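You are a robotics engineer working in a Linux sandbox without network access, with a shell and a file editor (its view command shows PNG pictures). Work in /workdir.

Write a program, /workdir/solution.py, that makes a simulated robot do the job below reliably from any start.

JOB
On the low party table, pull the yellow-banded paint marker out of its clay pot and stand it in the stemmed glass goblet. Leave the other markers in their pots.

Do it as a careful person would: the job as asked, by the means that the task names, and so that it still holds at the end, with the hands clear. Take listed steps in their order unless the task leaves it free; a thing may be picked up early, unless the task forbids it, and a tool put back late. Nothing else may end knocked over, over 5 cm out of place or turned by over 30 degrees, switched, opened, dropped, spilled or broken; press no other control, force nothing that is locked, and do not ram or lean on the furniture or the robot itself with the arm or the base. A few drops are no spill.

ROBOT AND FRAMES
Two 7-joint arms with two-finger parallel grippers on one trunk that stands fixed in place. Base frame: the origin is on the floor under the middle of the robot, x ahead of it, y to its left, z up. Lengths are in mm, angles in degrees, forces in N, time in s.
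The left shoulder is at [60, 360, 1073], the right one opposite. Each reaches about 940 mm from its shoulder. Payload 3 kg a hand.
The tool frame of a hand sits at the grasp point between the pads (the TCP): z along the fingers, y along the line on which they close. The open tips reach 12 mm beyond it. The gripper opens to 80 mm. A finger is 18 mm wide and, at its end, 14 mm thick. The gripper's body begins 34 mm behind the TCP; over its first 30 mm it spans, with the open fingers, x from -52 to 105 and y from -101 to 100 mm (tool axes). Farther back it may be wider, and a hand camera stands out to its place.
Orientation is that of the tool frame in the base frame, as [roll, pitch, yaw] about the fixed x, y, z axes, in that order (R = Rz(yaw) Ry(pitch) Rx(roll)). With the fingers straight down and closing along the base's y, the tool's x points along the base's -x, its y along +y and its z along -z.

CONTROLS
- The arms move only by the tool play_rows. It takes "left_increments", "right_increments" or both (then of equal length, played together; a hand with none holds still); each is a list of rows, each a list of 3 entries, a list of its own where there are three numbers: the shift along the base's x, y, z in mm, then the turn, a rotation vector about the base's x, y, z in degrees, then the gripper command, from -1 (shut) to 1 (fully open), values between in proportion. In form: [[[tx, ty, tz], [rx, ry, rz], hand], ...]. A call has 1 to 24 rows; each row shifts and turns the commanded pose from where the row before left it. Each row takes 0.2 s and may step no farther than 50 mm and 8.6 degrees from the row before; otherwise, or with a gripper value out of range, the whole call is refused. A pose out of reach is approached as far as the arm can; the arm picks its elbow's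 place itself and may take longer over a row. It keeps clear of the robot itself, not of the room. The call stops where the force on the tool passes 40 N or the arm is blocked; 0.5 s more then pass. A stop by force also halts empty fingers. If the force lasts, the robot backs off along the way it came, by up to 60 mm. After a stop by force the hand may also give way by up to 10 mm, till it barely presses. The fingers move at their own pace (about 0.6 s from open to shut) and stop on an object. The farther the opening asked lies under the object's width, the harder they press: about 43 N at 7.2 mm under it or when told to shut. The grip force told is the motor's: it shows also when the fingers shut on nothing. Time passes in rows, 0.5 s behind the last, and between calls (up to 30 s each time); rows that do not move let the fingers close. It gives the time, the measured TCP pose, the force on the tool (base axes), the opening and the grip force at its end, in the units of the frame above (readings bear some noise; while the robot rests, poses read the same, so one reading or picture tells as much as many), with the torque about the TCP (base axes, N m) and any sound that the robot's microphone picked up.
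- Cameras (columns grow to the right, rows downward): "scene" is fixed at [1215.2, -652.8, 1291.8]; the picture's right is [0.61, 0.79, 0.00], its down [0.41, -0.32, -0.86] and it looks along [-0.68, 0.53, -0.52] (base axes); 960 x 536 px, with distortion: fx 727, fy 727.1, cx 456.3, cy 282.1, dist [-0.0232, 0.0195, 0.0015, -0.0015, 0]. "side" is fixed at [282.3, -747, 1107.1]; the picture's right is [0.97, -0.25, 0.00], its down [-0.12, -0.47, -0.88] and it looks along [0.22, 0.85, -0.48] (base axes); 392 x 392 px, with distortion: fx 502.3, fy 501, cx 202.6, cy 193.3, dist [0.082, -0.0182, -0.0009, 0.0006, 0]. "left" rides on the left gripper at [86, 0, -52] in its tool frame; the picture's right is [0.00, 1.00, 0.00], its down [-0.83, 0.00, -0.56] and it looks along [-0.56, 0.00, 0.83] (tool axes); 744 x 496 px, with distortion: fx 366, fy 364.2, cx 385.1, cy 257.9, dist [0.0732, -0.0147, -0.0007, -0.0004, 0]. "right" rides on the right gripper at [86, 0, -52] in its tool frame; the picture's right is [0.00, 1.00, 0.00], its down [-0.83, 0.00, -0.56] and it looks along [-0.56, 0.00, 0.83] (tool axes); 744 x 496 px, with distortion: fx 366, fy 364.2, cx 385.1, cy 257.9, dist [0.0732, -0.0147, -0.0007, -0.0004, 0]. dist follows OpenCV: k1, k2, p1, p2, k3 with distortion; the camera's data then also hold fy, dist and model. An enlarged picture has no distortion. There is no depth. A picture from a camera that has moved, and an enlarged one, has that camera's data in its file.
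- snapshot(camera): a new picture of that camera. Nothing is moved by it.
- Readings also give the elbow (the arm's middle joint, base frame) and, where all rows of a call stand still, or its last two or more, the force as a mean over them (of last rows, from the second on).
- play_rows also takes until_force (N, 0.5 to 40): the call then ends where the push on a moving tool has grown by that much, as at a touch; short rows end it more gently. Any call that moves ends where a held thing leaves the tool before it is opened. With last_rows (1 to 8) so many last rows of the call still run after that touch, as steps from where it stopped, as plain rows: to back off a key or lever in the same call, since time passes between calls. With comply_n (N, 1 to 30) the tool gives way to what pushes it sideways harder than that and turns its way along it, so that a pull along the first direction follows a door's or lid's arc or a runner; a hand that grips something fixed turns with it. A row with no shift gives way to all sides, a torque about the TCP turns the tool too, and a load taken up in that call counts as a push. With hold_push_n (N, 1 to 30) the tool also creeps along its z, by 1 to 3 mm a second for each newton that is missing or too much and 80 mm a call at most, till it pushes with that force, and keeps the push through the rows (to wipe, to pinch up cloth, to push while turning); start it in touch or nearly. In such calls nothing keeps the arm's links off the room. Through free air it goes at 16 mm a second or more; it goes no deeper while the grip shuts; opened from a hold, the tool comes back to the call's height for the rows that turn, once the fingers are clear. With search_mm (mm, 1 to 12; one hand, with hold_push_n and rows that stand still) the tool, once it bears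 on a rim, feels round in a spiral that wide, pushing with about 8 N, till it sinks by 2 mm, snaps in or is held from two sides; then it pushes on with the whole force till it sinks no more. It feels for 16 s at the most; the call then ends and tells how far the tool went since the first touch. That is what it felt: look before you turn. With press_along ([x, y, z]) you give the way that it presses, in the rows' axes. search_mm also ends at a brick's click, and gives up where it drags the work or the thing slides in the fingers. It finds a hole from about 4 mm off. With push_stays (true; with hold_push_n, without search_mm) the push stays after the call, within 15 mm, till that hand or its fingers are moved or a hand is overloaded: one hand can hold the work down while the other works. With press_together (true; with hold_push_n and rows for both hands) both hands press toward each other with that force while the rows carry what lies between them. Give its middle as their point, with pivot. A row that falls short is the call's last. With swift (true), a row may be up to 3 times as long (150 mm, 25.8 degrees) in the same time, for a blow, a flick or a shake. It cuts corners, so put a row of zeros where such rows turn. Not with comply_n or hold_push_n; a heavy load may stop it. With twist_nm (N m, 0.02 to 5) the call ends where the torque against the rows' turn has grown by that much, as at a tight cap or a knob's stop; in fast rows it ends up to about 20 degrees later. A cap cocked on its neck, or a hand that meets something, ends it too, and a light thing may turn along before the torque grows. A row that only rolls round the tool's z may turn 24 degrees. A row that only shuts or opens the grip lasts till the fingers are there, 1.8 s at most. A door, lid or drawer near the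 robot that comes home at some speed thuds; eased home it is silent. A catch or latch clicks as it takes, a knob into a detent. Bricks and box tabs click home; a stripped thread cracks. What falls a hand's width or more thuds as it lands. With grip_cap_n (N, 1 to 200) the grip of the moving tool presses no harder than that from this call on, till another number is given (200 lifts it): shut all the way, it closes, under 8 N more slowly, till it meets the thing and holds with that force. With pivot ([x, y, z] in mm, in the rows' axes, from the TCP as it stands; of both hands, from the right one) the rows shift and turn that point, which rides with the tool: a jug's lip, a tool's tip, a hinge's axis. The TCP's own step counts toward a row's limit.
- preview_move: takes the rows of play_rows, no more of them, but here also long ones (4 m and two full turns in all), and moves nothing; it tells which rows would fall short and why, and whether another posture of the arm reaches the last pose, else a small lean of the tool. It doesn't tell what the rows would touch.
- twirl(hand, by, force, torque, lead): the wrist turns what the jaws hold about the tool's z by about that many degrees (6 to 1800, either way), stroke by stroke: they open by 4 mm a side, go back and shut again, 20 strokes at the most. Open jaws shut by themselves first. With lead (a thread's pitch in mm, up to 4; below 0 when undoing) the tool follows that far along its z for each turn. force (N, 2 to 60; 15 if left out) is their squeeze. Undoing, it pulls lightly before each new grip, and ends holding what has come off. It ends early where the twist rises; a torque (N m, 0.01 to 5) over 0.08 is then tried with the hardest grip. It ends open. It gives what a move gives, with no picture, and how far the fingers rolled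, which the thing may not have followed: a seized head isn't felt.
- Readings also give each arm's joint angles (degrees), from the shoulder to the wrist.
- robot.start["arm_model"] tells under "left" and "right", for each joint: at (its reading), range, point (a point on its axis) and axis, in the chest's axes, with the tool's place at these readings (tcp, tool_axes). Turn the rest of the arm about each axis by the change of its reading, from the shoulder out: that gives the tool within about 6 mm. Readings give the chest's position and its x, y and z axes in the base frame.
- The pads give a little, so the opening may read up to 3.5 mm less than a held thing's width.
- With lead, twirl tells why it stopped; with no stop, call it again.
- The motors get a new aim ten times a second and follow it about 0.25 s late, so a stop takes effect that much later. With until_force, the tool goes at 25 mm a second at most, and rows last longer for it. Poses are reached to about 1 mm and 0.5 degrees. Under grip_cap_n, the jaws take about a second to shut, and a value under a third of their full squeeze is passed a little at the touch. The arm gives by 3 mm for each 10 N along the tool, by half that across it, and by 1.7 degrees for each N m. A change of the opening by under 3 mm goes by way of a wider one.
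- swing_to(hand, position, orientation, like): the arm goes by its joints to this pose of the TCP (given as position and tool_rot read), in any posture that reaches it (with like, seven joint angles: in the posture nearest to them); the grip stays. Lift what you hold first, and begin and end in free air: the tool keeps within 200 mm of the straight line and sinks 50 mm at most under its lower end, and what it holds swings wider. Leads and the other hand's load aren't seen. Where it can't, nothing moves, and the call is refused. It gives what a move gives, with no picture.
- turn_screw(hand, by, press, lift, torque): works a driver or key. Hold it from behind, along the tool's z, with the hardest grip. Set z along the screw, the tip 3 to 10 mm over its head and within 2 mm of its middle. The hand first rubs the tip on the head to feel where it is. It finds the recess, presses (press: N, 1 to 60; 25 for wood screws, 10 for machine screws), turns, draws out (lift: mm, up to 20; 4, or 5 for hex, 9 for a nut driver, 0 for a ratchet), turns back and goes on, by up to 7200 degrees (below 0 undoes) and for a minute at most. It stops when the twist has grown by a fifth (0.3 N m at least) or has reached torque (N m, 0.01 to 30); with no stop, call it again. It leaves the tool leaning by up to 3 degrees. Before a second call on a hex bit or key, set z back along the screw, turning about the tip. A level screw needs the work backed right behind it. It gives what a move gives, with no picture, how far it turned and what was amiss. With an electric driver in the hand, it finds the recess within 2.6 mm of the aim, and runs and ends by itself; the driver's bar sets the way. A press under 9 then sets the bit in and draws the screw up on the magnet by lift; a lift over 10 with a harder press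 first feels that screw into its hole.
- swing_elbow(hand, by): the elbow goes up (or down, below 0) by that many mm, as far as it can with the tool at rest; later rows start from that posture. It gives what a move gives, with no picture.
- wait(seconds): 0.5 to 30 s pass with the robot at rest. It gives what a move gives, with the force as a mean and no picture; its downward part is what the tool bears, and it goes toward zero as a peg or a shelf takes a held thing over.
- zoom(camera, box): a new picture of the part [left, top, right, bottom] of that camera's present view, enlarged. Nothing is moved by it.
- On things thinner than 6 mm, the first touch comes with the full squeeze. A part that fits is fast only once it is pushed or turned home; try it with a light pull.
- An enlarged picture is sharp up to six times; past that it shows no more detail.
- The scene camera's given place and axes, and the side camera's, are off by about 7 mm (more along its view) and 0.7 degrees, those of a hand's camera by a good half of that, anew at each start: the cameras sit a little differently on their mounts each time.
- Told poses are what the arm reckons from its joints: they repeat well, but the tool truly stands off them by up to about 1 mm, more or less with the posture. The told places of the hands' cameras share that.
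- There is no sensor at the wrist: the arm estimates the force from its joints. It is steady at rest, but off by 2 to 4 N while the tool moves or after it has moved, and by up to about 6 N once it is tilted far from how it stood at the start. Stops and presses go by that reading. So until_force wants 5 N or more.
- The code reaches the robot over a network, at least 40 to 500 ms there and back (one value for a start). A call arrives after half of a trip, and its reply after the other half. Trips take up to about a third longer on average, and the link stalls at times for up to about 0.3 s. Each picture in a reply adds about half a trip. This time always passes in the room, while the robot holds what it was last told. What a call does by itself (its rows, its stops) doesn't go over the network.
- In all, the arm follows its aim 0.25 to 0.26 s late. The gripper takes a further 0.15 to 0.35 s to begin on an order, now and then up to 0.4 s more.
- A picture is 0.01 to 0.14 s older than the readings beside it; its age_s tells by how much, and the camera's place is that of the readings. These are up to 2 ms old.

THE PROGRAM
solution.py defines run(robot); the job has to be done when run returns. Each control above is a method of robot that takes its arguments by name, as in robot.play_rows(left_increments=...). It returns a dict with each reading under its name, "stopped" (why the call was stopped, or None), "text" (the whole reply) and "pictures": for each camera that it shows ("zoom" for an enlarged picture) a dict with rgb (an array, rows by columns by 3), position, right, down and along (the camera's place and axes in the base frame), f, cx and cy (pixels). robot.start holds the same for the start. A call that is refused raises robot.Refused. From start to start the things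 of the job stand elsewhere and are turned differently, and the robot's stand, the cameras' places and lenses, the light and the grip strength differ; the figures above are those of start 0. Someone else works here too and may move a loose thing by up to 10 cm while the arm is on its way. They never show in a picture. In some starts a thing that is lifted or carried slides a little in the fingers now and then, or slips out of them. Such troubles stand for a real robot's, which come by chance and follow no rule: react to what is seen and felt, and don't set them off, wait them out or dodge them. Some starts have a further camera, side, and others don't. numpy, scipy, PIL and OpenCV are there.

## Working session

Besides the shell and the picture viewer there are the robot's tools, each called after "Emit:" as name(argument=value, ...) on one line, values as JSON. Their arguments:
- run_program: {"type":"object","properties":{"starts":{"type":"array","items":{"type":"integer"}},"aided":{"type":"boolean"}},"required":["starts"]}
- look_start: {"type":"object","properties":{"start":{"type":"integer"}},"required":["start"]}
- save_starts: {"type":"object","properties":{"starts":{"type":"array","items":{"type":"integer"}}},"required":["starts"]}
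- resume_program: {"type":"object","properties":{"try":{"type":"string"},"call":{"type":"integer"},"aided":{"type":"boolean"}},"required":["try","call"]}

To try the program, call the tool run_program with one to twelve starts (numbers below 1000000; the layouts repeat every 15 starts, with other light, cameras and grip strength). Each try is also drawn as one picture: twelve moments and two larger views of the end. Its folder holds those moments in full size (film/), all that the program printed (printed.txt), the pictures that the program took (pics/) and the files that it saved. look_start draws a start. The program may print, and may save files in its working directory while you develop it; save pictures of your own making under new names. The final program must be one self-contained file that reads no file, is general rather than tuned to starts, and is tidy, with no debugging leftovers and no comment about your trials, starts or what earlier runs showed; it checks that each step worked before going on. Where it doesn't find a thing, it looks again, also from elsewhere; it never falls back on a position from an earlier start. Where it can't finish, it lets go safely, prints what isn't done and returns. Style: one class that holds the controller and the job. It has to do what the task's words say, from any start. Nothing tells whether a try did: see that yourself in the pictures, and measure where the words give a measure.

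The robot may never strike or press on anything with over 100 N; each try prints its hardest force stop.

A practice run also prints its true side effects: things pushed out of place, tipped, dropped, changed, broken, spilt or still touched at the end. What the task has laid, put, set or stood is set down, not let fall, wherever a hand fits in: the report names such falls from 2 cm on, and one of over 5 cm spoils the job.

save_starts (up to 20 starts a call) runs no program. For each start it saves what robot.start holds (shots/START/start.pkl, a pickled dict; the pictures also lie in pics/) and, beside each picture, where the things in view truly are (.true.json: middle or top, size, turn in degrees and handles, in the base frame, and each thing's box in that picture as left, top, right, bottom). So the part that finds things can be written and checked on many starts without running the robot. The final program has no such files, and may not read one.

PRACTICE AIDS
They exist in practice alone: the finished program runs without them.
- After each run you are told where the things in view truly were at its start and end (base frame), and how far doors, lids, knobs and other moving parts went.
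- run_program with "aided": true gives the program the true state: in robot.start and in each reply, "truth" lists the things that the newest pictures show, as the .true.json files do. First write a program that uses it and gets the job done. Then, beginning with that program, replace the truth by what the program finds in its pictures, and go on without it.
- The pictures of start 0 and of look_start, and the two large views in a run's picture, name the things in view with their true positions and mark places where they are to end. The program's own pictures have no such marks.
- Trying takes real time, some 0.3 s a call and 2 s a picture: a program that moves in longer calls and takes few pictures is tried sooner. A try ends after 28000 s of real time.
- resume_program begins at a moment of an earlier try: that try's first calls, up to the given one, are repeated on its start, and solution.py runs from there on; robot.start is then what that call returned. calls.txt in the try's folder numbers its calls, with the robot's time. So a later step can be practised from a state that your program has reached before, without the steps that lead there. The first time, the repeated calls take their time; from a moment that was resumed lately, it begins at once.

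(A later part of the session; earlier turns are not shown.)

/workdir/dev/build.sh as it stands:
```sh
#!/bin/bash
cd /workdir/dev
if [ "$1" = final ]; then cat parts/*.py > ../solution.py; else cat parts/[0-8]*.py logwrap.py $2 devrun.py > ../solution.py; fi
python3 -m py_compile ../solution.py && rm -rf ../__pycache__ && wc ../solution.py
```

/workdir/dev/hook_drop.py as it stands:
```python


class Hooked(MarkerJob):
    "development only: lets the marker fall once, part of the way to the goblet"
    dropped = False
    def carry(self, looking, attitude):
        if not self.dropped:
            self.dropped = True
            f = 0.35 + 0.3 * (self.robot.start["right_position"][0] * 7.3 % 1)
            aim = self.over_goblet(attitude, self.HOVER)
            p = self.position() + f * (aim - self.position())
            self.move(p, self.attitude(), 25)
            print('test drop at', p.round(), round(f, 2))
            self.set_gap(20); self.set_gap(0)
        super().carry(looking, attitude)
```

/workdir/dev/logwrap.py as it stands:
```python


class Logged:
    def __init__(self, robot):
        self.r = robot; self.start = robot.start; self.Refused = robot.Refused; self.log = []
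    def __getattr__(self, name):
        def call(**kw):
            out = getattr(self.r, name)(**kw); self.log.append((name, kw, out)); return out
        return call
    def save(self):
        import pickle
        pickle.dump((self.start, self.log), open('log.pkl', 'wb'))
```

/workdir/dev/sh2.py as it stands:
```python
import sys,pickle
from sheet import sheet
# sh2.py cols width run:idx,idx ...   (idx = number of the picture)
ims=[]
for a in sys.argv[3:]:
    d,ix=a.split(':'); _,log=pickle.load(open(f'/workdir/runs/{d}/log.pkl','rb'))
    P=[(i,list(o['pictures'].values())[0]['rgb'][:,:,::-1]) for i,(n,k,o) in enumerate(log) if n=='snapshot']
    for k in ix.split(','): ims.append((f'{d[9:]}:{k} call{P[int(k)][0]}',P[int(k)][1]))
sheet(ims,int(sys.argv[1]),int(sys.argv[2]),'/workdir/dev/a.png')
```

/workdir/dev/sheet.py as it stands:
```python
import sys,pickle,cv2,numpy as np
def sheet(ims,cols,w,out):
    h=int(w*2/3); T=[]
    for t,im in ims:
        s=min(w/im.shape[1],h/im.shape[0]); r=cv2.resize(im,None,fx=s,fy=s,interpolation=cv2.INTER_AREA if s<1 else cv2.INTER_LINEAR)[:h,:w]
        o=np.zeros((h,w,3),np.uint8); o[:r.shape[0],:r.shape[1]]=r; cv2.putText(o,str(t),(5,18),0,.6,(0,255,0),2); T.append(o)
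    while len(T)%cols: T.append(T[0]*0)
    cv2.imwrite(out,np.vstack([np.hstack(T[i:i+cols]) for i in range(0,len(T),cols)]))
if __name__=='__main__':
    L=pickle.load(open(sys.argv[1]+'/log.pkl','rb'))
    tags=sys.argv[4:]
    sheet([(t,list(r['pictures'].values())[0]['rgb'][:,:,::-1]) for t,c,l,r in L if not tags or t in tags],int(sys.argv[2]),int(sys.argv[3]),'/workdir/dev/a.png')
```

```bash
cd /workdir/dev; for s in 0 1 2; do grep -v plan_st ../runs/010_start$s/notes.txt | sed -n 8,18p; done; python3 sh2.py 3 520 010_start0:11,13,14 010_start1:11,13,14 010_start2:11,13,14
```

```text
36 t=45.9 pick [457.22, -101.9, 530.59]
40 t=49.9 carrying_height 732.8
62 t=66.0 find_rim [586.78, 28.82, 579.09]
62 t=66.0 find_marker ([397.58, 24.69, 400.21], [0.58, -0.81, 0.08], [0.64, 0.72, 0.72, 0.67, 0.63, 0.15])
62 t=66.0 plan_grasp None
85 t=90.7 find_rim [587.22, 28.37, 577.9]
85 t=90.7 find_marker ([397.99, 23.5, 406.97], [0.58, -0.81, -0.06], [0.41, 0.69, 0.72, 0.68, 0.65, 0.63])
85 t=90.7 plan_grasp None
108 t=119.3 find_rim [587.07, 29.15, 578.18]
108 t=119.3 find_marker ([397.9, 25.23, 407.66], [0.58, -0.81, -0.06], [0.41, 0.67, 0.71, 0.68, 0.61, 0.63])
108 t=119.3 plan_grasp None
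36 t=47.3 pick [456.79, -51.29, 530.0]
40 t=51.6 carrying_height 732.76
62 t=69.1 find_rim [572.03, 103.7, 578.78]
62 t=69.1 find_marker ([362.33, 53.52, 401.85], [0.98, -0.19, 0.05], [0.53, 0.64, 0.68, 0.63, 0.61, 0.01])
62 t=69.1 plan_grasp None
85 t=95.1 find_rim [571.55, 103.3, 578.31]
85 t=95.1 find_marker ([362.22, 52.33, 406.73], [0.98, -0.19, -0.01], [0.22, 0.63, 0.67, 0.65, 0.63, 0.62])
85 t=95.1 plan_grasp None
108 t=124.6 find_rim [571.83, 104.07, 578.2]
108 t=124.6 find_marker ([363.05, 53.77, 406.35], [0.98, -0.19, -0.01], [0.21, 0.62, 0.64, 0.6, 0.59, 0.55])
108 t=124.6 plan_grasp None
36 t=46.4 pick [506.99, -99.76, 527.84]
40 t=51.0 carrying_height 734.45
62 t=67.9 find_rim [623.69, 51.94, 579.48]
62 t=67.9 find_marker ([507.67, -86.25, 394.26], [0.55, 0.82, 0.14], [0.58, 0.65, 0.68, 0.65, 0.63, 0.59])
62 t=67.9 plan_grasp None
85 t=94.3 find_rim [621.89, 50.04, 578.54]
85 t=94.3 find_marker ([504.21, -89.7, 405.3], [0.57, 0.82, -0.02], [0.62, 0.66, 0.68, 0.65, 0.63, 0.62])
85 t=94.3 plan_grasp None
108 t=125.8 find_rim [623.78, 52.19, 579.0]
108 t=125.8 find_marker ([508.09, -86.11, 391.73], [0.55, 0.82, 0.16], [0.59, 0.64, 0.69, 0.65, 0.62, 0.63])
108 t=125.8 plan_grasp None
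```

View /workdir/dev/a.png

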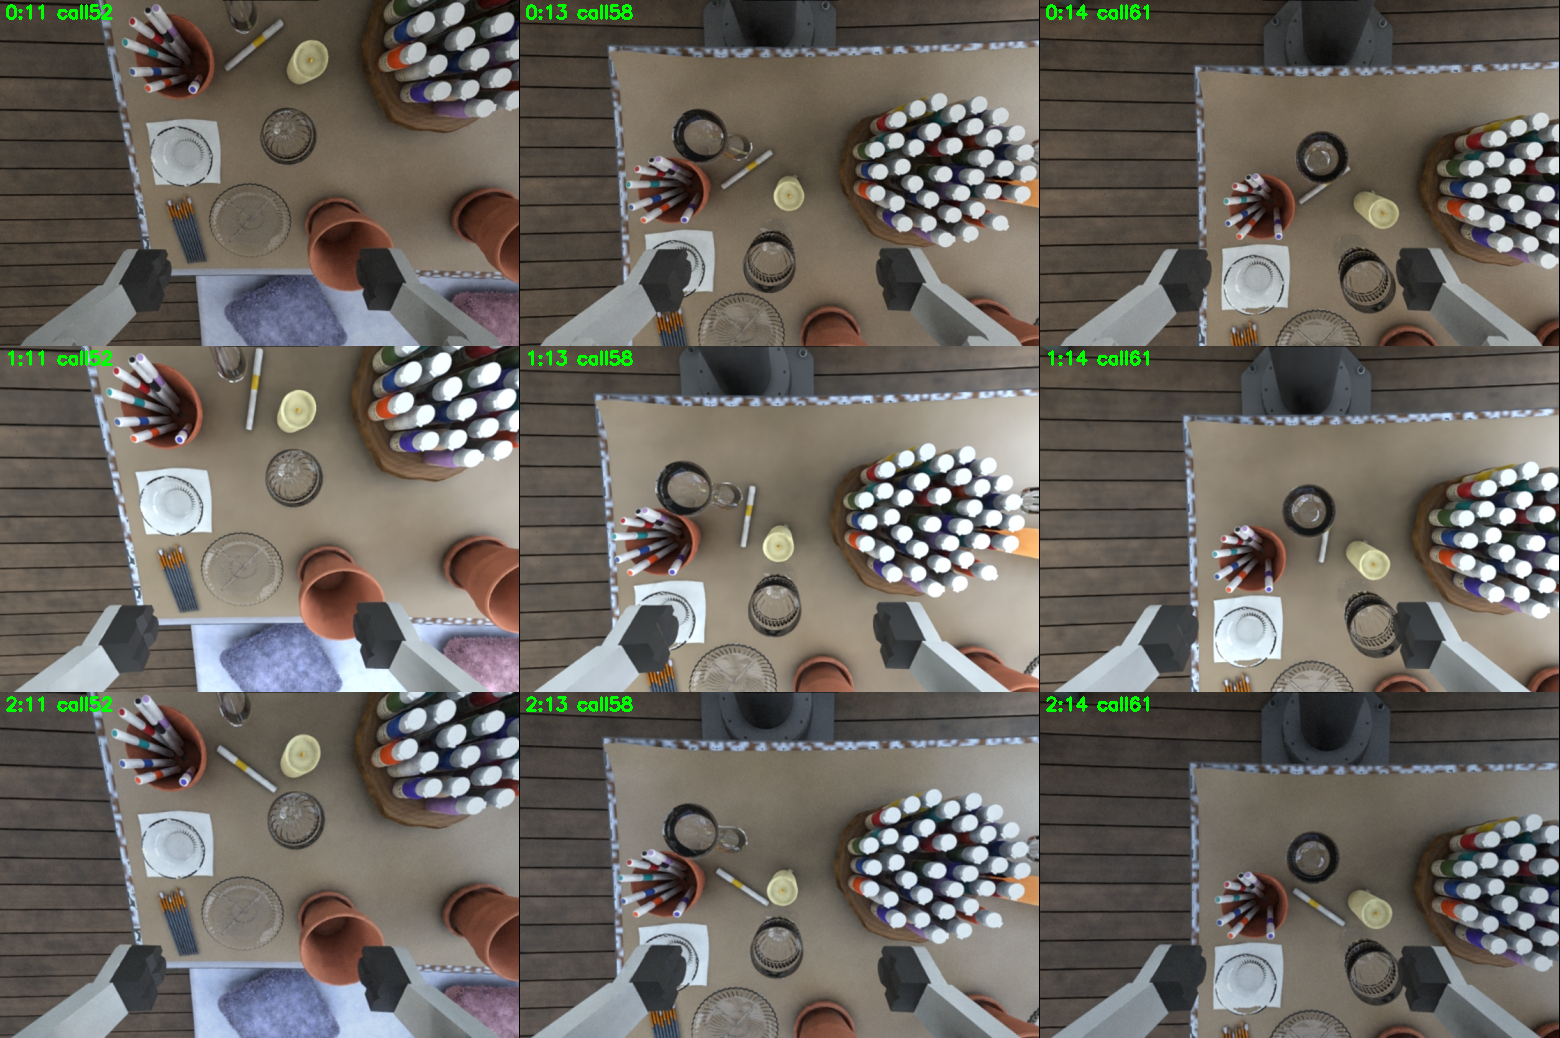

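```bash
cd /workdir/dev; ./build.sh dev
```

```text
  843  5152 45463 ../solution.py
```

Emit:
run_program(starts=[12345,23456,34567,45678,56789,67891,78912,89123,91234,135790])

```text
start 12345: the program ran to its end; ended at 91 s after 68 calls; force stops 0; side effects: none; picture: runs/011_start12345/film.png
truly, at the start (base frame, mm): yellow-banded paint marker middle [461.0, -115.0, 474.0], turned 89.0 degrees; glass goblet middle [587.0, 28.0, 490.0], turned -29.0 degrees; flip lid middle [525.0, 253.0, 548.0], turned to -0.0 degrees (shut 0.0, open 150.0); flip lid middle [551.0, 319.0, 548.0], turned to -0.0 degrees (shut 0.0, open 150.0); flip lid middle [524.0, 291.0, 548.0], turned to -0.0 degrees (shut 0.0, open 150.0); flip lid middle [490.0, 239.0, 548.0], turned to -0.0 degrees (shut 0.0, open 150.0); flip lid middle [540.0, 358.0, 548.0], turned to -0.0 degrees (shut 0.0, open 150.0); flip lid middle [510.0, 330.0, 548.0], turned to -0.0 degrees (shut 0.0, open 150.0); flip lid middle [483.0, 294.0, 548.0], turned to -0.0 degrees (shut 0.0, open 150.0); flip lid middle [473.0, 207.0, 548.0], turned to -0.0 degrees (shut 0.0, open 150.0); flip lid middle [457.0, 268.0, 548.0], turned to -0.0 degrees (shut 0.0, open 150.0); flip lid middle [500.0, 367.0, 548.0], turned to -0.0 degrees (shut 0.0, open 150.0); flip lid middle [474.0, 342.0, 548.0], turned to -0.0 degrees (shut 0.0, open 150.0); flip lid middle [437.0, 211.0, 548.0], turned to -0.0 degrees (shut 0.0, open 150.0); flip lid middle [523.0, 403.0, 548.0], turned to -0.0 degrees (shut 0.0, open 150.0); flip lid middle [429.0, 247.0, 548.0], turned to -0.0 degrees (shut 0.0, open 150.0)
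truly, at the end (base frame, mm): yellow-banded paint marker middle [588.0, 27.0, 532.0], turned 74.0 degrees; glass goblet middle [587.0, 28.0, 490.0], turned -29.0 degrees; carnation posy middle [407.0, 593.0, 603.0], turned 90.0 degrees; flip lid middle [471.0, 390.0, 548.0], turned to -0.0 degrees (shut 0.0, open 150.0); flip lid middle [475.0, 434.0, 548.0], turned to -0.0 degrees (shut 0.0, open 150.0); glass bud vase middle [386.0, -49.0, 526.0], turned 90.0 degrees; flip lid middle [500.0, 367.0, 548.0], turned to -0.0 degrees (shut 0.0, open 150.0); flip lid middle [523.0, 403.0, 548.0], turned to -0.0 degrees (shut 0.0, open 150.0); flip lid middle [433.0, 406.0, 548.0], turned to -0.0 degrees (shut 0.0, open 150.0); flip lid middle [447.0, 363.0, 548.0], turned to -0.0 degrees (shut 0.0, open 150.0); flip lid middle [442.0, 441.0, 548.0], turned to -0.0 degrees (shut 0.0, open 150.0); flip lid middle [474.0, 342.0, 548.0], turned to -0.0 degrees (shut 0.0, open 150.0); flip lid middle [416.0, 376.0, 548.0], turned to -0.0 degrees (shut 0.0, open 150.0); flip lid middle [540.0, 358.0, 548.0], turned to -0.0 degrees (shut 0.0, open 150.0); flip lid middle [510.0, 330.0, 548.0], turned to -0.0 degrees (shut 0.0, open 150.0); flip lid middle [408.0, 434.0, 548.0], turned to -0.0 degrees (shut 0.0, open 150.0)
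truly, parts that move: flip lid turns from 0 (shut) to 150 (open) degrees: -0 at the start, -0 to -0 on the way, -0 at the end; flip lid turns from 0 (shut) to 150 (open) degrees: -0 at the start, -0 to -0 on the way, -0 at the end; flip lid turns from 0 (shut) to 150 (open) degrees: -0 at the start, -0 to -0 on the way, -0 at the end; flip lid turns from 0 (shut) to 150 (open) degrees: -0 at the start, -0 to -0 on the way, -0 at the end; flip lid turns from 0 (shut) to 150 (open) degrees: -0 at the start, -0 to -0 on the way, -0 at the end; flip lid turns from 0 (shut) to 150 (open) degrees: -0 at the start, -0 to -0 on the way, -0 at the end; flip lid turns from 0 (shut) to 150 (open) degrees: -0 at the start, -0 to -0 on the way, -0 at the end; flip lid turns from 0 (shut) to 150 (open) degrees: -0 at the start, -0 to -0 on the way, -0 at the end
The yellow-banded marker stands in the goblet.

start 23456: the program ran to its end; ended at 89 s after 68 calls; force stops 0; side effects: none; picture: runs/011_start23456/film.png
truly, at the start (base frame, mm): yellow-banded paint marker middle [461.0, -65.0, 474.0], turned 89.0 degrees; glass goblet middle [592.0, 70.0, 490.0], turned -38.0 degrees; flip lid middle [525.0, 303.0, 548.0], turned to -0.0 degrees (shut 0.0, open 150.0); flip lid middle [490.0, 289.0, 548.0], turned to -0.0 degrees (shut 0.0, open 150.0); flip lid middle [524.0, 341.0, 548.0], turned to -0.0 degrees (shut 0.0, open 150.0); flip lid middle [473.0, 257.0, 548.0], turned to -0.0 degrees (shut 0.0, open 150.0); flip lid middle [551.0, 369.0, 548.0], turned to -0.0 degrees (shut 0.0, open 150.0); flip lid middle [483.0, 344.0, 548.0], turned to -0.0 degrees (shut 0.0, open 150.0); flip lid middle [457.0, 318.0, 548.0], turned to -0.0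 degrees (shut 0.0, open 150.0); flip lid middle [510.0, 380.0, 548.0], turned to -0.0 degrees (shut 0.0, open 150.0); flip lid middle [437.0, 261.0, 548.0], turned to -0.0 degrees (shut 0.0, open 150.0); flip lid middle [540.0, 408.0, 548.0], turned to -0.0 degrees (shut 0.0, open 150.0); flip lid middle [428.0, 297.0, 548.0], turned to -0.0 degrees (shut 0.0, open 150.0); flip lid middle [474.0, 392.0, 548.0], turned to -0.0 degrees (shut 0.0, open 150.0); flip lid middle [442.0, 363.0, 548.0], turned to -0.0 degrees (shut 0.0, open 150.0); flip lid middle [500.0, 417.0, 548.0], turned to -0.0 degrees (shut 0.0, open 150.0)
truly, at the end (base frame, mm): yellow-banded paint marker middle [593.0, 69.0, 532.0], turned 76.0 degrees; glass goblet middle [592.0, 70.0, 490.0], turned -38.0 degrees; carnation posy middle [407.0, 643.0, 603.0], turned 90.0 degrees; flip lid middle [474.0, 392.0, 548.0], turned to -0.0 degrees (shut 0.0, open 150.0); flip lid middle [500.0, 417.0, 548.0], turned to -0.0 degrees (shut 0.0, open 150.0); flip lid middle [447.0, 413.0, 548.0], turned to -0.0 degrees (shut 0.0, open 150.0); flip lid middle [510.0, 380.0, 548.0], turned to -0.0 degrees (shut 0.0, open 150.0); flip lid middle [471.0, 440.0, 548.0], turned to -0.0 degrees (shut 0.0, open 150.0); glass bud vase middle [386.0, 1.0, 526.0], turned 90.0 degrees; flip lid middle [442.0, 363.0, 548.0], turned to -0.0 degrees (shut 0.0, open 150.0); flip lid middle [483.0, 344.0, 548.0], turned to -0.0 degrees (shut 0.0, open 150.0); flip lid middle [540.0, 408.0, 548.0], turned to -0.0 degrees (shut 0.0, open 150.0); flip lid middle [523.0, 453.0, 548.0], turned to -0.0 degrees (shut 0.0, open 150.0); flip lid middle [416.0, 426.0, 548.0], turned to -0.0 degrees (shut 0.0, open 150.0);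 flip lid middle [433.0, 456.0, 548.0], turned to -0.0 degrees (shut 0.0, open 150.0); flip lid middle [524.0, 341.0, 548.0], turned to -0.0 degrees (shut 0.0, open 150.0)
truly, parts that move: flip lid turns from 0 (shut) to 150 (open) degrees: -0 at the start, -0 to -0 on the way, -0 at the end; flip lid turns from 0 (shut) to 150 (open) degrees: -0 at the start, -0 to -0 on the way, -0 at the end; flip lid turns from 0 (shut) to 150 (open) degrees: -0 at the start, -0 to -0 on the way, -0 at the end; flip lid turns from 0 (shut) to 150 (open) degrees: -0 at the start, -0 to -0 on the way, -0 at the end; flip lid turns from 0 (shut) to 150 (open) degrees: -0 at the start, -0 to -0 on the way, -0 at the end; flip lid turns from 0 (shut) to 150 (open) degrees: -0 at the start, -0 to -0 on the way, -0 at the end; flip lid turns from 0 (shut) to 150 (open) degrees: -0 at the start, -0 to -0 on the way, -0 at the end; flip lid turns from 0 (shut) to 150 (open) degrees: -0 at the start, -0 to -0 on the way, -0 at the end
The yellow-banded marker stands in the goblet.

start 34567: the program ran to its end; ended at 103 s after 69 calls; force stops 0; side effects: none; picture: runs/011_start34567/film.png
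truly, at the start (base frame, mm): yellow-banded paint marker middle [511.0, -15.0, 474.0], turned 89.0 degrees; glass goblet middle [641.0, 117.0, 490.0], turned -96.0 degrees; flip lid middle [523.0, 307.0, 548.0], turned to -0.0 degrees (shut 0.0, open 150.0); flip lid middle [487.0, 311.0, 548.0], turned to -0.0 degrees (shut 0.0, open 150.0); flip lid middle [540.0, 339.0, 548.0], turned to -0.0 degrees (shut 0.0, open 150.0); flip lid middle [450.0, 305.0, 548.0], turned to -0.0 degrees (shut 0.0, open 150.0); flip lid middle [575.0, 353.0, 548.0], turned to -0.0 degrees (shut 0.0, open 150.0); flip lid middle [479.0, 347.0, 548.0], turned to -0.0 degrees (shut 0.0, open 150.0); flip lid middle [507.0, 368.0, 548.0], turned to -0.0 degrees (shut 0.0, open 150.0); flip lid middle [436.0, 335.0, 548.0], turned to -0.0 degrees (shut 0.0, open 150.0); flip lid middle [574.0, 391.0, 548.0], turned to -0.0 degrees (shut 0.0, open 150.0); flip lid middle [533.0, 394.0, 548.0], turned to -0.0 degrees (shut 0.0, open 150.0); flip lid middle [448.0, 367.0, 548.0], turned to -0.0 degrees (shut 0.0, open 150.0); flip lid middle [402.0, 338.0, 548.0], turned to -0.0 degrees (shut 0.0, open 150.0); flip lid middle [492.0, 413.0, 548.0], turned to -0.0 degrees (shut 0.0, open 150.0); flip lid middle [601.0, 419.0, 548.0], turned to -0.0 degrees (shut 0.0, open 150.0)
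truly, at the end (base frame, mm): yellow-banded paint marker middle [641.0, 112.0, 532.0], turned 46.0 degrees; glass goblet middle [641.0, 117.0, 490.0], turned -96.0 degrees; carnation posy middle [458.0, 693.0, 603.0], turned 90.0 degrees; flip lid middle [492.0, 413.0, 548.0], turned to -0.0 degrees (shut 0.0, open 150.0); flip lid middle [507.0, 368.0, 548.0], turned to -0.0 degrees (shut 0.0, open 150.0); flip lid middle [446.0, 427.0, 548.0], turned to -0.0 degrees (shut 0.0, open 150.0); flip lid middle [448.0, 367.0, 548.0], turned to -0.0 degrees (shut 0.0, open 150.0); glass bud vase middle [436.0, 51.0, 526.0], turned 90.0 degrees; flip lid middle [479.0, 347.0, 548.0], turned to -0.0 degrees (shut 0.0, open 150.0); flip lid middle [533.0, 394.0, 548.0], turned to -0.0 degrees (shut 0.0, open 150.0); flip lid middle [422.0, 392.0, 548.0], turned to -0.0 degrees (shut 0.0, open 150.0); flip lid middle [524.0, 442.0, 548.0], turned to -0.0 degrees (shut 0.0, open 150.0); flip lid middle [497.0, 462.0, 548.0], turned to -0.0 degrees (shut 0.0, open 150.0); flip lid middle [466.0, 476.0, 548.0], turned to -0.0 degrees (shut 0.0, open 150.0); flip lid middle [436.0, 335.0, 548.0], turned to -0.0 degrees (shut 0.0, open 150.0); flip lid middle [540.0, 339.0, 548.0], turned to -0.0 degrees (shut 0.0, open 150.0)
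truly, parts that move: flip lid turns from 0 (shut) to 150 (open) degrees: -0 at the start, -0 to -0 on the way, -0 at the end; flip lid turns from 0 (shut) to 150 (open) degrees: -0 at the start, -0 to -0 on the way, -0 at the end; flip lid turns from 0 (shut) to 150 (open) degrees: -0 at the start, -0 to -0 on the way, -0 at the end; flip lid turns from 0 (shut) to 150 (open) degrees: -0 at the start, -0 to -0 on the way, -0 at the end; flip lid turns from 0 (shut) to 150 (open) degrees: -0 at the start, -0 to -0 on the way, -0 at the end; flip lid turns from 0 (shut) to 150 (open) degrees: -0 at the start, -0 to -0 on the way, -0 at the end; flip lid turns from 0 (shut) to 150 (open) degrees: -0 at the start, -0 to -0 on the way, -0 at the end; flip lid turns from 0 (shut) to 150 (open) degrees: -0 at the start, -0 to -0 on the way, -0 at the end
The yellow-banded marker stands in the goblet.

start 45678: the program ran to its end; ended at 102 s after 68 calls; force stops 0; side effects: none; picture: runs/011_start45678/film.png
truly, at the start (base frame, mm): yellow-banded paint marker middle [461.0, -65.0, 474.0], turned 89.0 degrees; glass goblet middle [599.0, 75.0, 490.0], turned 47.0 degrees; flip lid middle [525.0, 303.0, 548.0], turned to -0.0 degrees (shut 0.0, open 150.0); flip lid middle [524.0, 341.0, 548.0], turned to -0.0 degrees (shut 0.0, open 150.0); flip lid middle [490.0, 289.0, 548.0], turned to -0.0 degrees (shut 0.0, open 150.0); flip lid middle [551.0, 369.0, 548.0], turned to -0.0 degrees (shut 0.0, open 150.0); flip lid middle [473.0, 257.0, 548.0], turned to -0.0 degrees (shut 0.0, open 150.0); flip lid middle [483.0, 344.0, 548.0], turned to -0.0 degrees (shut 0.0, open 150.0); flip lid middle [510.0, 380.0, 548.0], turned to -0.0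 degrees (shut 0.0, open 150.0); flip lid middle [457.0, 318.0, 548.0], turned to -0.0 degrees (shut 0.0, open 150.0); flip lid middle [540.0, 408.0, 548.0], turned to -0.0 degrees (shut 0.0, open 150.0); flip lid middle [437.0, 261.0, 548.0], turned to -0.0 degrees (shut 0.0, open 150.0); flip lid middle [428.0, 297.0, 548.0], turned to -0.0 degrees (shut 0.0, open 150.0); flip lid middle [474.0, 392.0, 548.0], turned to -0.0 degrees (shut 0.0, open 150.0); flip lid middle [500.0, 417.0, 548.0], turned to -0.0 degrees (shut 0.0, open 150.0); flip lid middle [442.0, 363.0, 548.0], turned to -0.0 degrees (shut 0.0, open 150.0)
truly, at the end (base frame, mm): yellow-banded paint marker middle [601.0, 70.0, 532.0], turned 60.0 degrees; glass goblet middle [599.0, 75.0, 490.0], turned 47.0 degrees; carnation posy middle [407.0, 643.0, 603.0], turned 90.0 degrees; flip lid middle [474.0, 392.0, 548.0], turned to -0.0 degrees (shut 0.0, open 150.0); flip lid middle [500.0, 417.0, 548.0], turned to -0.0 degrees (shut 0.0, open 150.0); flip lid middle [447.0, 413.0, 548.0], turned to -0.0 degrees (shut 0.0, open 150.0); flip lid middle [510.0, 380.0, 548.0], turned to -0.0 degrees (shut 0.0, open 150.0); flip lid middle [471.0, 440.0, 548.0], turned to -0.0 degrees (shut 0.0, open 150.0); glass bud vase middle [386.0, 1.0, 526.0], turned 90.0 degrees; flip lid middle [442.0, 363.0, 548.0], turned to -0.0 degrees (shut 0.0, open 150.0); flip lid middle [483.0, 344.0, 548.0], turned to -0.0 degrees (shut 0.0, open 150.0); flip lid middle [540.0, 408.0, 548.0], turned to -0.0 degrees (shut 0.0, open 150.0); flip lid middle [523.0, 453.0, 548.0], turned to -0.0 degrees (shut 0.0, open 150.0); flip lid middle [416.0, 426.0, 548.0], turned to -0.0 degrees (shut 0.0, open 150.0); flip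 lid middle [433.0, 456.0, 548.0], turned to -0.0 degrees (shut 0.0, open 150.0); flip lid middle [524.0, 341.0, 548.0], turned to -0.0 degrees (shut 0.0, open 150.0)
truly, parts that move: flip lid turns from 0 (shut) to 150 (open) degrees: -0 at the start, -0 to -0 on the way, -0 at the end; flip lid turns from 0 (shut) to 150 (open) degrees: -0 at the start, -0 to -0 on the way, -0 at the end; flip lid turns from 0 (shut) to 150 (open) degrees: -0 at the start, -0 to -0 on the way, -0 at the end; flip lid turns from 0 (shut) to 150 (open) degrees: -0 at the start, -0 to -0 on the way, -0 at the end; flip lid turns from 0 (shut) to 150 (open) degrees: -0 at the start, -0 to -0 on the way, -0 at the end; flip lid turns from 0 (shut) to 150 (open) degrees: -0 at the start, -0 to -0 on the way, -0 at the end; flip lid turns from 0 (shut) to 150 (open) degrees: -0 at the start, -0 to -0 on the way, -0 at the end; flip lid turns from 0 (shut) to 150 (open) degrees: -0 at the start, -0 to -0 on the way, -0 at the end
The yellow-banded marker stands in the goblet.

start 56789: the program ran to its end; ended at 93 s after 68 calls; force stops 0; side effects: none; picture: runs/011_start56789/film.png
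truly, at the start (base frame, mm): yellow-banded paint marker middle [461.0, -65.0, 474.0], turned 89.0 degrees; glass goblet middle [569.0, 62.0, 490.0], turned -91.0 degrees; flip lid middle [525.0, 303.0, 548.0], turned to -0.0 degrees (shut 0.0, open 150.0); flip lid middle [551.0, 369.0, 548.0], turned to -0.0 degrees (shut 0.0, open 150.0); flip lid middle [524.0, 341.0, 548.0], turned to -0.0 degrees (shut 0.0, open 150.0); flip lid middle [490.0, 289.0, 548.0], turned to -0.0 degrees (shut 0.0, open 150.0); flip lid middle [473.0, 257.0, 548.0], turned to -0.0 degrees (shut 0.0, open 150.0); flip lid middle [510.0, 380.0, 548.0], turned to -0.0 degrees (shut 0.0, open 150.0); flip lid middle [540.0, 408.0, 548.0], turned to -0.0 degrees (shut 0.0, open 150.0); flip lid middle [483.0, 344.0, 548.0], turned to -0.0 degrees (shut 0.0, open 150.0); flip lid middle [457.0, 318.0, 548.0], turned to -0.0 degrees (shut 0.0, open 150.0); flip lid middle [437.0, 261.0, 548.0], turned to -0.0 degrees (shut 0.0, open 150.0); flip lid middle [500.0, 417.0, 548.0], turned to -0.0 degrees (shut 0.0, open 150.0); flip lid middle [474.0, 392.0, 548.0], turned to -0.0 degrees (shut 0.0, open 150.0); flip lid middle [428.0, 297.0, 548.0], turned to -0.0 degrees (shut 0.0, open 150.0); flip lid middle [442.0, 363.0, 548.0], turned to -0.0 degrees (shut 0.0, open 150.0)
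truly, at the end (base frame, mm): yellow-banded paint marker middle [571.0, 55.0, 532.0], turned 99.0 degrees; glass goblet middle [569.0, 62.0, 490.0], turned -91.0 degrees; carnation posy middle [407.0, 643.0, 603.0], turned 90.0 degrees; flip lid middle [474.0, 392.0, 548.0], turned to -0.0 degrees (shut 0.0, open 150.0); flip lid middle [500.0, 417.0, 548.0], turned to -0.0 degrees (shut 0.0, open 150.0); glass bud vase middle [386.0, 1.0, 526.0], turned 90.0 degrees; flip lid middle [447.0, 413.0, 548.0], turned to -0.0 degrees (shut 0.0, open 150.0); flip lid middle [510.0, 380.0, 548.0], turned to -0.0 degrees (shut 0.0, open 150.0); flip lid middle [471.0, 440.0, 548.0], turned to -0.0 degrees (shut 0.0, open 150.0); flip lid middle [442.0, 363.0, 548.0], turned to -0.0 degrees (shut 0.0, open 150.0); flip lid middle [483.0, 344.0, 548.0], turned to -0.0 degrees (shut 0.0, open 150.0); flip lid middle [540.0, 408.0, 548.0], turned to -0.0 degrees (shut 0.0, open 150.0); flip lid middle [523.0, 453.0, 548.0], turned to -0.0 degrees (shut 0.0, open 150.0); flip lid middle [416.0, 426.0, 548.0], turned to -0.0 degrees (shut 0.0, open 150.0); flip lid middle [433.0, 456.0, 548.0], turned to -0.0 degrees (shut 0.0, open 150.0); flip lid middle [524.0, 341.0, 548.0], turned to -0.0 degrees (shut 0.0, open 150.0)
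truly, parts that move: flip lid turns from 0 (shut) to 150 (open) degrees: -0 at the start, -0 to -0 on the way, -0 at the end; flip lid turns from 0 (shut) to 150 (open) degrees: -0 at the start, -0 to -0 on the way, -0 at the end; flip lid turns from 0 (shut) to 150 (open) degrees: -0 at the start, -0 to -0 on the way, -0 at the end; flip lid turns from 0 (shut) to 150 (open) degrees: -0 at the start, -0 to -0 on the way, -0 at the end; flip lid turns from 0 (shut) to 150 (open) degrees: -0 at the start, -0 to -0 on the way, -0 at the end; flip lid turns from 0 (shut) to 150 (open) degrees: -0 at the start, -0 to -0 on the way, -0 at the end; flip lid turns from 0 (shut) to 150 (open) degrees: -0 at the start, -0 to -0 on the way, -0 at the end; flip lid turns from 0 (shut) to 150 (open) degrees: -0 at the start, -0 to -0 on the way, -0 at the end
The yellow-banded marker stands in the goblet.

start 67891: the program ran to its end; ended at 111 s after 68 calls; force stops 0; side effects: none; picture: runs/011_start67891/film.png
truly, at the start (base frame, mm): yellow-banded paint marker middle [461.0, -65.0, 474.0], turned 89.0 degrees; glass goblet middle [574.0, 104.0, 490.0], turned -96.0 degrees; flip lid middle [525.0, 303.0, 548.0], turned to -0.0 degrees (shut 0.0, open 150.0); flip lid middle [490.0, 289.0, 548.0], turned to -0.0 degrees (shut 0.0, open 150.0); flip lid middle [473.0, 257.0, 548.0], turned to -0.0 degrees (shut 0.0, open 150.0); flip lid middle [524.0, 341.0, 548.0], turned to -0.0 degrees (shut 0.0, open 150.0); flip lid middle [551.0, 369.0, 548.0], turned to -0.0 degrees (shut 0.0, open 150.0); flip lid middle [483.0, 344.0, 548.0], turned to -0.0 degrees (shut 0.0, open 150.0); flip lid middle [437.0, 261.0, 548.0], turned to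 -0.0 degrees (shut 0.0, open 150.0); flip lid middle [457.0, 318.0, 548.0], turned to -0.0 degrees (shut 0.0, open 150.0); flip lid middle [510.0, 380.0, 548.0], turned to -0.0 degrees (shut 0.0, open 150.0); flip lid middle [540.0, 407.0, 548.0], turned to -0.0 degrees (shut 0.0, open 150.0); paint bottle middle [525.0, 303.0, 497.0], turned 47.0 degrees; flip lid middle [429.0, 297.0, 548.0], turned to -0.0 degrees (shut 0.0, open 150.0); flip lid middle [400.0, 255.0, 548.0], turned to -0.0 degrees (shut 0.0, open 150.0); paint bottle middle [489.0, 289.0, 497.0], turned 64.0 degrees
truly, at the end (base frame, mm): yellow-banded paint marker middle [575.0, 101.0, 532.0], turned 76.0 degrees; glass goblet middle [574.0, 104.0, 490.0], turned -96.0 degrees; carnation posy middle [408.0, 643.0, 603.0], turned 90.0 degrees; flip lid middle [474.0, 392.0, 548.0], turned to -0.0 degrees (shut 0.0, open 150.0); flip lid middle [501.0, 416.0, 548.0], turned to -0.0 degrees (shut 0.0, open 150.0); glass bud vase middle [386.0, 1.0, 526.0], turned 90.0 degrees; flip lid middle [510.0, 380.0, 548.0], turned to -0.0 degrees (shut 0.0, open 150.0); flip lid middle [447.0, 412.0, 548.0], turned to -0.0 degrees (shut 0.0, open 150.0); flip lid middle [471.0, 440.0, 548.0], turned to -0.0 degrees (shut 0.0, open 150.0); flip lid middle [442.0, 363.0, 548.0], turned to -0.0 degrees (shut 0.0, open 150.0); flip lid middle [483.0, 344.0, 548.0], turned to -0.0 degrees (shut 0.0, open 150.0); flip lid middle [540.0, 407.0, 548.0], turned to -0.0 degrees (shut 0.0, open 150.0); flip lid middle [523.0, 453.0, 548.0], turned to -0.0 degrees (shut 0.0, open 150.0); flip lid middle [416.0, 426.0, 548.0], turned to -0.0 degrees (shut 0.0, open 150.0); flip lid middle [524.0, 341.0, 548.0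], turned to -0.0 degrees (shut 0.0, open 150.0); flip lid middle [433.0, 456.0, 548.0], turned to -0.0 degrees (shut 0.0, open 150.0)
truly, parts that move: flip lid turns from 0 (shut) to 150 (open) degrees: -0 at the start, -0 to -0 on the way, -0 at the end; flip lid turns from 0 (shut) to 150 (open) degrees: -0 at the start, -0 to -0 on the way, -0 at the end; flip lid turns from 0 (shut) to 150 (open) degrees: -0 at the start, -0 to -0 on the way, -0 at the end; flip lid turns from 0 (shut) to 150 (open) degrees: -0 at the start, -0 to -0 on the way, -0 at the end; flip lid turns from 0 (shut) to 150 (open) degrees: -0 at the start, -0 to -0 on the way, -0 at the end; flip lid turns from 0 (shut) to 150 (open) degrees: -0 at the start, -0 to -0 on the way, -0 at the end; flip lid turns from 0 (shut) to 150 (open) degrees: -0 at the start, -0 to -0 on the way, -0 at the end; flip lid turns from 0 (shut) to 150 (open) degrees: -0 at the start, -0 to -0 on the way, -0 at the end
The yellow-banded marker stands in the goblet.

start 78912: the program ran to its end; ended at 92 s after 68 calls; force stops 0; side effects: none; picture: runs/011_start78912/film.png
truly, at the start (base frame, mm): yellow-banded paint marker middle [461.0, -115.0, 474.0], turned 89.0 degrees; glass goblet middle [576.0, 41.0, 490.0], turned -179.0 degrees; flip lid middle [525.0, 253.0, 548.0], turned to -0.0 degrees (shut 0.0, open 150.0); flip lid middle [551.0, 319.0, 548.0], turned to -0.0 degrees (shut 0.0, open 150.0); flip lid middle [524.0, 291.0, 548.0], turned to -0.0 degrees (shut 0.0, open 150.0); flip lid middle [490.0, 239.0, 548.0], turned to -0.0 degrees (shut 0.0, open 150.0); flip lid middle [540.0, 358.0, 548.0], turned to -0.0 degrees (shut 0.0, open 150.0);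 flip lid middle [510.0, 330.0, 548.0], turned to -0.0 degrees (shut 0.0, open 150.0); flip lid middle [483.0, 294.0, 548.0], turned to -0.0 degrees (shut 0.0, open 150.0); flip lid middle [473.0, 207.0, 548.0], turned to -0.0 degrees (shut 0.0, open 150.0); flip lid middle [457.0, 268.0, 548.0], turned to -0.0 degrees (shut 0.0, open 150.0); flip lid middle [500.0, 367.0, 548.0], turned to -0.0 degrees (shut 0.0, open 150.0); flip lid middle [474.0, 342.0, 548.0], turned to -0.0 degrees (shut 0.0, open 150.0); flip lid middle [437.0, 211.0, 548.0], turned to -0.0 degrees (shut 0.0, open 150.0); flip lid middle [523.0, 403.0, 548.0], turned to -0.0 degrees (shut 0.0, open 150.0); flip lid middle [442.0, 313.0, 548.0], turned to -0.0 degrees (shut 0.0, open 150.0)
truly, at the end (base frame, mm): yellow-banded paint marker middle [576.0, 38.0, 532.0], turned 75.0 degrees; glass goblet middle [576.0, 41.0, 490.0], turned -179.0 degrees; carnation posy middle [407.0, 593.0, 603.0], turned 90.0 degrees; flip lid middle [471.0, 390.0, 548.0], turned to -0.0 degrees (shut 0.0, open 150.0); glass bud vase middle [386.0, -49.0, 526.0], turned 90.0 degrees; flip lid middle [475.0, 434.0, 548.0], turned to -0.0 degrees (shut 0.0, open 150.0); flip lid middle [500.0, 367.0, 548.0], turned to -0.0 degrees (shut 0.0, open 150.0); flip lid middle [523.0, 403.0, 548.0], turned to -0.0 degrees (shut 0.0, open 150.0); flip lid middle [433.0, 406.0, 548.0], turned to -0.0 degrees (shut 0.0, open 150.0); flip lid middle [447.0, 363.0, 548.0], turned to -0.0 degrees (shut 0.0, open 150.0); flip lid middle [442.0, 441.0, 548.0], turned to -0.0 degrees (shut 0.0, open 150.0); flip lid middle [474.0, 342.0, 548.0], turned to -0.0 degrees (shut 0.0, open 150.0); flip lid middle [416.0, 376.0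, 548.0], turned to -0.0 degrees (shut 0.0, open 150.0); flip lid middle [540.0, 358.0, 548.0], turned to -0.0 degrees (shut 0.0, open 150.0); flip lid middle [510.0, 330.0, 548.0], turned to -0.0 degrees (shut 0.0, open 150.0); flip lid middle [408.0, 434.0, 548.0], turned to -0.0 degrees (shut 0.0, open 150.0)
truly, parts that move: flip lid turns from 0 (shut) to 150 (open) degrees: -0 at the start, -0 to -0 on the way, -0 at the end; flip lid turns from 0 (shut) to 150 (open) degrees: -0 at the start, -0 to -0 on the way, -0 at the end; flip lid turns from 0 (shut) to 150 (open) degrees: -0 at the start, -0 to -0 on the way, -0 at the end; flip lid turns from 0 (shut) to 150 (open) degrees: -0 at the start, -0 to -0 on the way, -0 at the end; flip lid turns from 0 (shut) to 150 (open) degrees: -0 at the start, -0 to -0 on the way, -0 at the end; flip lid turns from 0 (shut) to 150 (open) degrees: -0 at the start, -0 to -0 on the way, -0 at the end; flip lid turns from 0 (shut) to 150 (open) degrees: -0 at the start, -0 to -0 on the way, -0 at the end; flip lid turns from 0 (shut) to 150 (open) degrees: -0 at the start, -0 to -0 on the way, -0 at the end
The yellow-banded marker stands in the goblet.

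start 89123: the program ran to its end; ended at 95 s after 68 calls; force stops 0; side effects: none; picture: runs/011_start89123/film.png
truly, at the start (base frame, mm): yellow-banded paint marker middle [461.0, -65.0, 474.0], turned 89.0 degrees; glass goblet middle [583.0, 114.0, 490.0], turned 172.0 degrees; flip lid middle [525.0, 303.0, 548.0], turned to -0.0 degrees (shut 0.0, open 150.0); flip lid middle [524.0, 341.0, 548.0], turned to -0.0 degrees (shut 0.0, open 150.0); flip lid middle [551.0, 369.0, 548.0], turned to -0.0 degrees (shut 0.0, open 150.0); flip lid middle [490.0, 289.0, 548.0], turned to -0.0 degrees (shut 0.0, open 150.0); flip lid middle [483.0, 344.0, 548.0], turned to -0.0 degrees (shut 0.0, open 150.0); flip lid middle [510.0, 380.0, 548.0], turned to -0.0 degrees (shut 0.0, open 150.0); flip lid middle [473.0, 257.0, 548.0], turned to -0.0 degrees (shut 0.0, open 150.0); flip lid middle [540.0, 407.0, 548.0], turned to -0.0 degrees (shut 0.0, open 150.0); flip lid middle [457.0, 318.0, 548.0], turned to -0.0 degrees (shut 0.0, open 150.0); flip lid middle [474.0, 392.0, 548.0], turned to -0.0 degrees (shut 0.0, open 150.0); flip lid middle [437.0, 261.0, 548.0], turned to -0.0 degrees (shut 0.0, open 150.0); flip lid middle [501.0, 416.0, 548.0], turned to -0.0 degrees (shut 0.0, open 150.0); flip lid middle [429.0, 297.0, 548.0], turned to -0.0 degrees (shut 0.0, open 150.0); flip lid middle [442.0, 363.0, 548.0], turned to -0.0 degrees (shut 0.0, open 150.0)
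truly, at the end (base frame, mm): yellow-banded paint marker middle [585.0, 111.0, 532.0], turned 60.0 degrees; glass goblet middle [583.0, 114.0, 490.0], turned 172.0 degrees; carnation posy middle [408.0, 643.0, 603.0], turned 90.0 degrees; flip lid middle [474.0, 392.0, 548.0], turned to -0.0 degrees (shut 0.0, open 150.0); flip lid middle [501.0, 416.0, 548.0], turned to -0.0 degrees (shut 0.0, open 150.0); glass bud vase middle [386.0, 1.0, 526.0], turned 90.0 degrees; flip lid middle [510.0, 380.0, 548.0], turned to -0.0 degrees (shut 0.0, open 150.0); flip lid middle [447.0, 412.0, 548.0], turned to -0.0 degrees (shut 0.0, open 150.0); flip lid middle [471.0, 440.0, 548.0], turned to -0.0 degrees (shut 0.0, open 150.0); flip lid middle [442.0, 363.0, 548.0], turned to -0.0 degrees (shut 0.0, open 150.0); flip lid middle [483.0, 344.0, 548.0], turned to -0.0 degrees (shut 0.0, open 150.0); flip lid middle [540.0, 407.0, 548.0], turned to -0.0 degrees (shut 0.0, open 150.0); flip lid middle [523.0, 453.0, 548.0], turned to -0.0 degrees (shut 0.0, open 150.0); flip lid middle [416.0, 426.0, 548.0], turned to -0.0 degrees (shut 0.0, open 150.0); flip lid middle [524.0, 341.0, 548.0], turned to -0.0 degrees (shut 0.0, open 150.0); flip lid middle [433.0, 456.0, 548.0], turned to -0.0 degrees (shut 0.0, open 150.0)
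truly, parts that move: flip lid turns from 0 (shut) to 150 (open) degrees: -0 at the start, -0 to -0 on the way, -0 at the end; flip lid turns from 0 (shut) to 150 (open) degrees: -0 at the start, -0 to -0 on the way, -0 at the end; flip lid turns from 0 (shut) to 150 (open) degrees: -0 at the start, -0 to -0 on the way, -0 at the end; flip lid turns from 0 (shut) to 150 (open) degrees: -0 at the start, -0 to -0 on the way, -0 at the end; flip lid turns from 0 (shut) to 150 (open) degrees: -0 at the start, -0 to -0 on the way, -0 at the end; flip lid turns from 0 (shut) to 150 (open) degrees: -0 at the start, -0 to -0 on the way, -0 at the end; flip lid turns from 0 (shut) to 150 (open) degrees: -0 at the start, -0 to -0 on the way, -0 at the end; flip lid turns from 0 (shut) to 150 (open) degrees: -0 at the start, -0 to -0 on the way, -0 at the end
The yellow-banded marker stands in the goblet.

start 91234: the program ran to its end; ended at 94 s after 68 calls; force stops 0; side effects: none; picture: runs/011_start91234/film.png
truly, at the start (base frame, mm): yellow-banded paint marker middle [461.0, -115.0, 474.0], turned 89.0 degrees; glass goblet middle [591.0, -6.0, 490.0], turned -94.0 degrees; flip lid middle [525.0, 253.0, 548.0], turned to -0.0 degrees (shut 0.0, open 150.0); flip lid middle [473.0, 207.0, 548.0], turned to -0.0 degrees (shut 0.0, open 150.0); flip lid middle [490.0, 239.0, 548.0], turned to -0.0 degrees (shut 0.0, open 150.0); flip lid middle [524.0, 291.0, 548.0], turned to -0.0 degrees (shut 0.0, open 150.0); flip lid middle [437.0, 211.0, 548.0], turned to -0.0 degrees (shut 0.0, open 150.0); flip lid middle [551.0, 319.0, 548.0], turned to -0.0 degrees (shut 0.0, open 150.0); flip lid middle [483.0, 294.0, 548.0], turned to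 -0.0 degrees (shut 0.0, open 150.0); flip lid middle [457.0, 268.0, 548.0], turned to -0.0 degrees (shut 0.0, open 150.0); flip lid middle [429.0, 247.0, 548.0], turned to -0.0 degrees (shut 0.0, open 150.0); flip lid middle [510.0, 330.0, 548.0], turned to -0.0 degrees (shut 0.0, open 150.0); flip lid middle [400.0, 205.0, 548.0], turned to -0.0 degrees (shut 0.0, open 150.0); paint bottle middle [525.0, 253.0, 497.0], turned 47.0 degrees; paint bottle middle [473.0, 208.0, 497.0], turned 47.0 degrees; flip lid middle [540.0, 358.0, 548.0], turned to -0.0 degrees (shut 0.0, open 150.0)
truly, at the end (base frame, mm): yellow-banded paint marker middle [592.0, -6.0, 532.0], turned 91.0 degrees; glass goblet middle [591.0, -6.0, 490.0], turned -94.0 degrees; carnation posy middle [407.0, 593.0, 603.0], turned 90.0 degrees; flip lid middle [471.0, 390.0, 548.0], turned to -0.0 degrees (shut 0.0, open 150.0); flip lid middle [475.0, 434.0, 548.0], turned to -0.0 degrees (shut 0.0, open 150.0); flip lid middle [500.0, 367.0, 548.0], turned to -0.0 degrees (shut 0.0, open 150.0); flip lid middle [523.0, 403.0, 548.0], turned to -0.0 degrees (shut 0.0, open 150.0); glass bud vase middle [386.0, -49.0, 526.0], turned 90.0 degrees; flip lid middle [433.0, 406.0, 548.0], turned to -0.0 degrees (shut 0.0, open 150.0); flip lid middle [447.0, 363.0, 548.0], turned to -0.0 degrees (shut 0.0, open 150.0); flip lid middle [442.0, 441.0, 548.0], turned to -0.0 degrees (shut 0.0, open 150.0); flip lid middle [474.0, 342.0, 548.0], turned to -0.0 degrees (shut 0.0, open 150.0); flip lid middle [416.0, 376.0, 548.0], turned to -0.0 degrees (shut 0.0, open 150.0); flip lid middle [540.0, 358.0, 548.0], turned to -0.0 degrees (shut 0.0, open 150.0); flip lid middle [510.0, 330.0, 548.0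], turned to -0.0 degrees (shut 0.0, open 150.0); flip lid middle [408.0, 434.0, 548.0], turned to -0.0 degrees (shut 0.0, open 150.0)
truly, parts that move: flip lid turns from 0 (shut) to 150 (open) degrees: -0 at the start, -0 to -0 on the way, -0 at the end; flip lid turns from 0 (shut) to 150 (open) degrees: -0 at the start, -0 to -0 on the way, -0 at the end; flip lid turns from 0 (shut) to 150 (open) degrees: -0 at the start, -0 to -0 on the way, -0 at the end; flip lid turns from 0 (shut) to 150 (open) degrees: -0 at the start, -0 to -0 on the way, -0 at the end; flip lid turns from 0 (shut) to 150 (open) degrees: -0 at the start, -0 to -0 on the way, -0 at the end; flip lid turns from 0 (shut) to 150 (open) degrees: -0 at the start, -0 to -0 on the way, -0 at the end; flip lid turns from 0 (shut) to 150 (open) degrees: -0 at the start, -0 to -0 on the way, -0 at the end; flip lid turns from 0 (shut) to 150 (open) degrees: -0 at the start, -0 to -0 on the way, -0 at the end
The yellow-banded marker stands in the goblet.

start 135790: the program ran to its end; ended at 89 s after 68 calls; force stops 0; side effects: none; picture: runs/011_start135790/film.png
truly, at the start (base frame, mm): yellow-banded paint marker middle [461.0, -65.0, 474.0], turned 89.0 degrees; glass goblet middle [606.0, 93.0, 490.0], turned -171.0 degrees; flip lid middle [525.0, 303.0, 548.0], turned to -0.0 degrees (shut 0.0, open 150.0); flip lid middle [490.0, 289.0, 548.0], turned to -0.0 degrees (shut 0.0, open 150.0); flip lid middle [473.0, 257.0, 548.0], turned to -0.0 degrees (shut 0.0, open 150.0); flip lid middle [524.0, 341.0, 548.0], turned to -0.0 degrees (shut 0.0, open 150.0); flip lid middle [483.0, 344.0, 548.0], turned to -0.0 degrees (shut 0.0, open 150.0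); flip lid middle [457.0, 318.0, 548.0], turned to -0.0 degrees (shut 0.0, open 150.0); flip lid middle [551.0, 369.0, 548.0], turned to -0.0 degrees (shut 0.0, open 150.0); flip lid middle [437.0, 261.0, 548.0], turned to -0.0 degrees (shut 0.0, open 150.0); flip lid middle [429.0, 297.0, 548.0], turned to -0.0 degrees (shut 0.0, open 150.0); flip lid middle [510.0, 380.0, 548.0], turned to -0.0 degrees (shut 0.0, open 150.0); flip lid middle [442.0, 363.0, 548.0], turned to -0.0 degrees (shut 0.0, open 150.0); flip lid middle [540.0, 407.0, 548.0], turned to -0.0 degrees (shut 0.0, open 150.0); flip lid middle [400.0, 255.0, 548.0], turned to -0.0 degrees (shut 0.0, open 150.0); flip lid middle [474.0, 392.0, 548.0], turned to -0.0 degrees (shut 0.0, open 150.0)
truly, at the end (base frame, mm): yellow-banded paint marker middle [608.0, 89.0, 532.0], turned 60.0 degrees; glass goblet middle [606.0, 93.0, 490.0], turned -171.0 degrees; carnation posy middle [408.0, 643.0, 603.0], turned 90.0 degrees; flip lid middle [474.0, 392.0, 548.0], turned to -0.0 degrees (shut 0.0, open 150.0); flip lid middle [501.0, 416.0, 548.0], turned to -0.0 degrees (shut 0.0, open 150.0); flip lid middle [510.0, 380.0, 548.0], turned to -0.0 degrees (shut 0.0, open 150.0); flip lid middle [447.0, 412.0, 548.0], turned to -0.0 degrees (shut 0.0, open 150.0); flip lid middle [471.0, 440.0, 548.0], turned to -0.0 degrees (shut 0.0, open 150.0); glass bud vase middle [386.0, 1.0, 526.0], turned 90.0 degrees; flip lid middle [442.0, 363.0, 548.0], turned to -0.0 degrees (shut 0.0, open 150.0); flip lid middle [483.0, 344.0, 548.0], turned to -0.0 degrees (shut 0.0, open 150.0); flip lid middle [540.0, 407.0, 548.0], turned to -0.0 degrees (shut 0.0, open 150.0); flip lid middle [523.0, 453.0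, 548.0], turned to -0.0 degrees (shut 0.0, open 150.0); flip lid middle [416.0, 426.0, 548.0], turned to -0.0 degrees (shut 0.0, open 150.0); flip lid middle [524.0, 341.0, 548.0], turned to -0.0 degrees (shut 0.0, open 150.0); flip lid middle [433.0, 456.0, 548.0], turned to -0.0 degrees (shut 0.0, open 150.0)
truly, parts that move: flip lid turns from 0 (shut) to 150 (open) degrees: -0 at the start, -0 to -0 on the way, -0 at the end; flip lid turns from 0 (shut) to 150 (open) degrees: -0 at the start, -0 to -0 on the way, -0 at the end; flip lid turns from 0 (shut) to 150 (open) degrees: -0 at the start, -0 to -0 on the way, -0 at the end; flip lid turns from 0 (shut) to 150 (open) degrees: -0 at the start, -0 to -0 on the way, -0 at the end; flip lid turns from 0 (shut) to 150 (open) degrees: -0 at the start, -0 to -0 on the way, -0 at the end; flip lid turns from 0 (shut) to 150 (open) degrees: -0 at the start, -0 to -0 on the way, -0 at the end; flip lid turns from 0 (shut) to 150 (open) degrees: -0 at the start, -0 to -0 on the way, -0 at the end; flip lid turns from 0 (shut) to 150 (open) degrees: -0 at the start, -0 to -0 on the way, -0 at the end
The yellow-banded marker stands in the goblet.
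```

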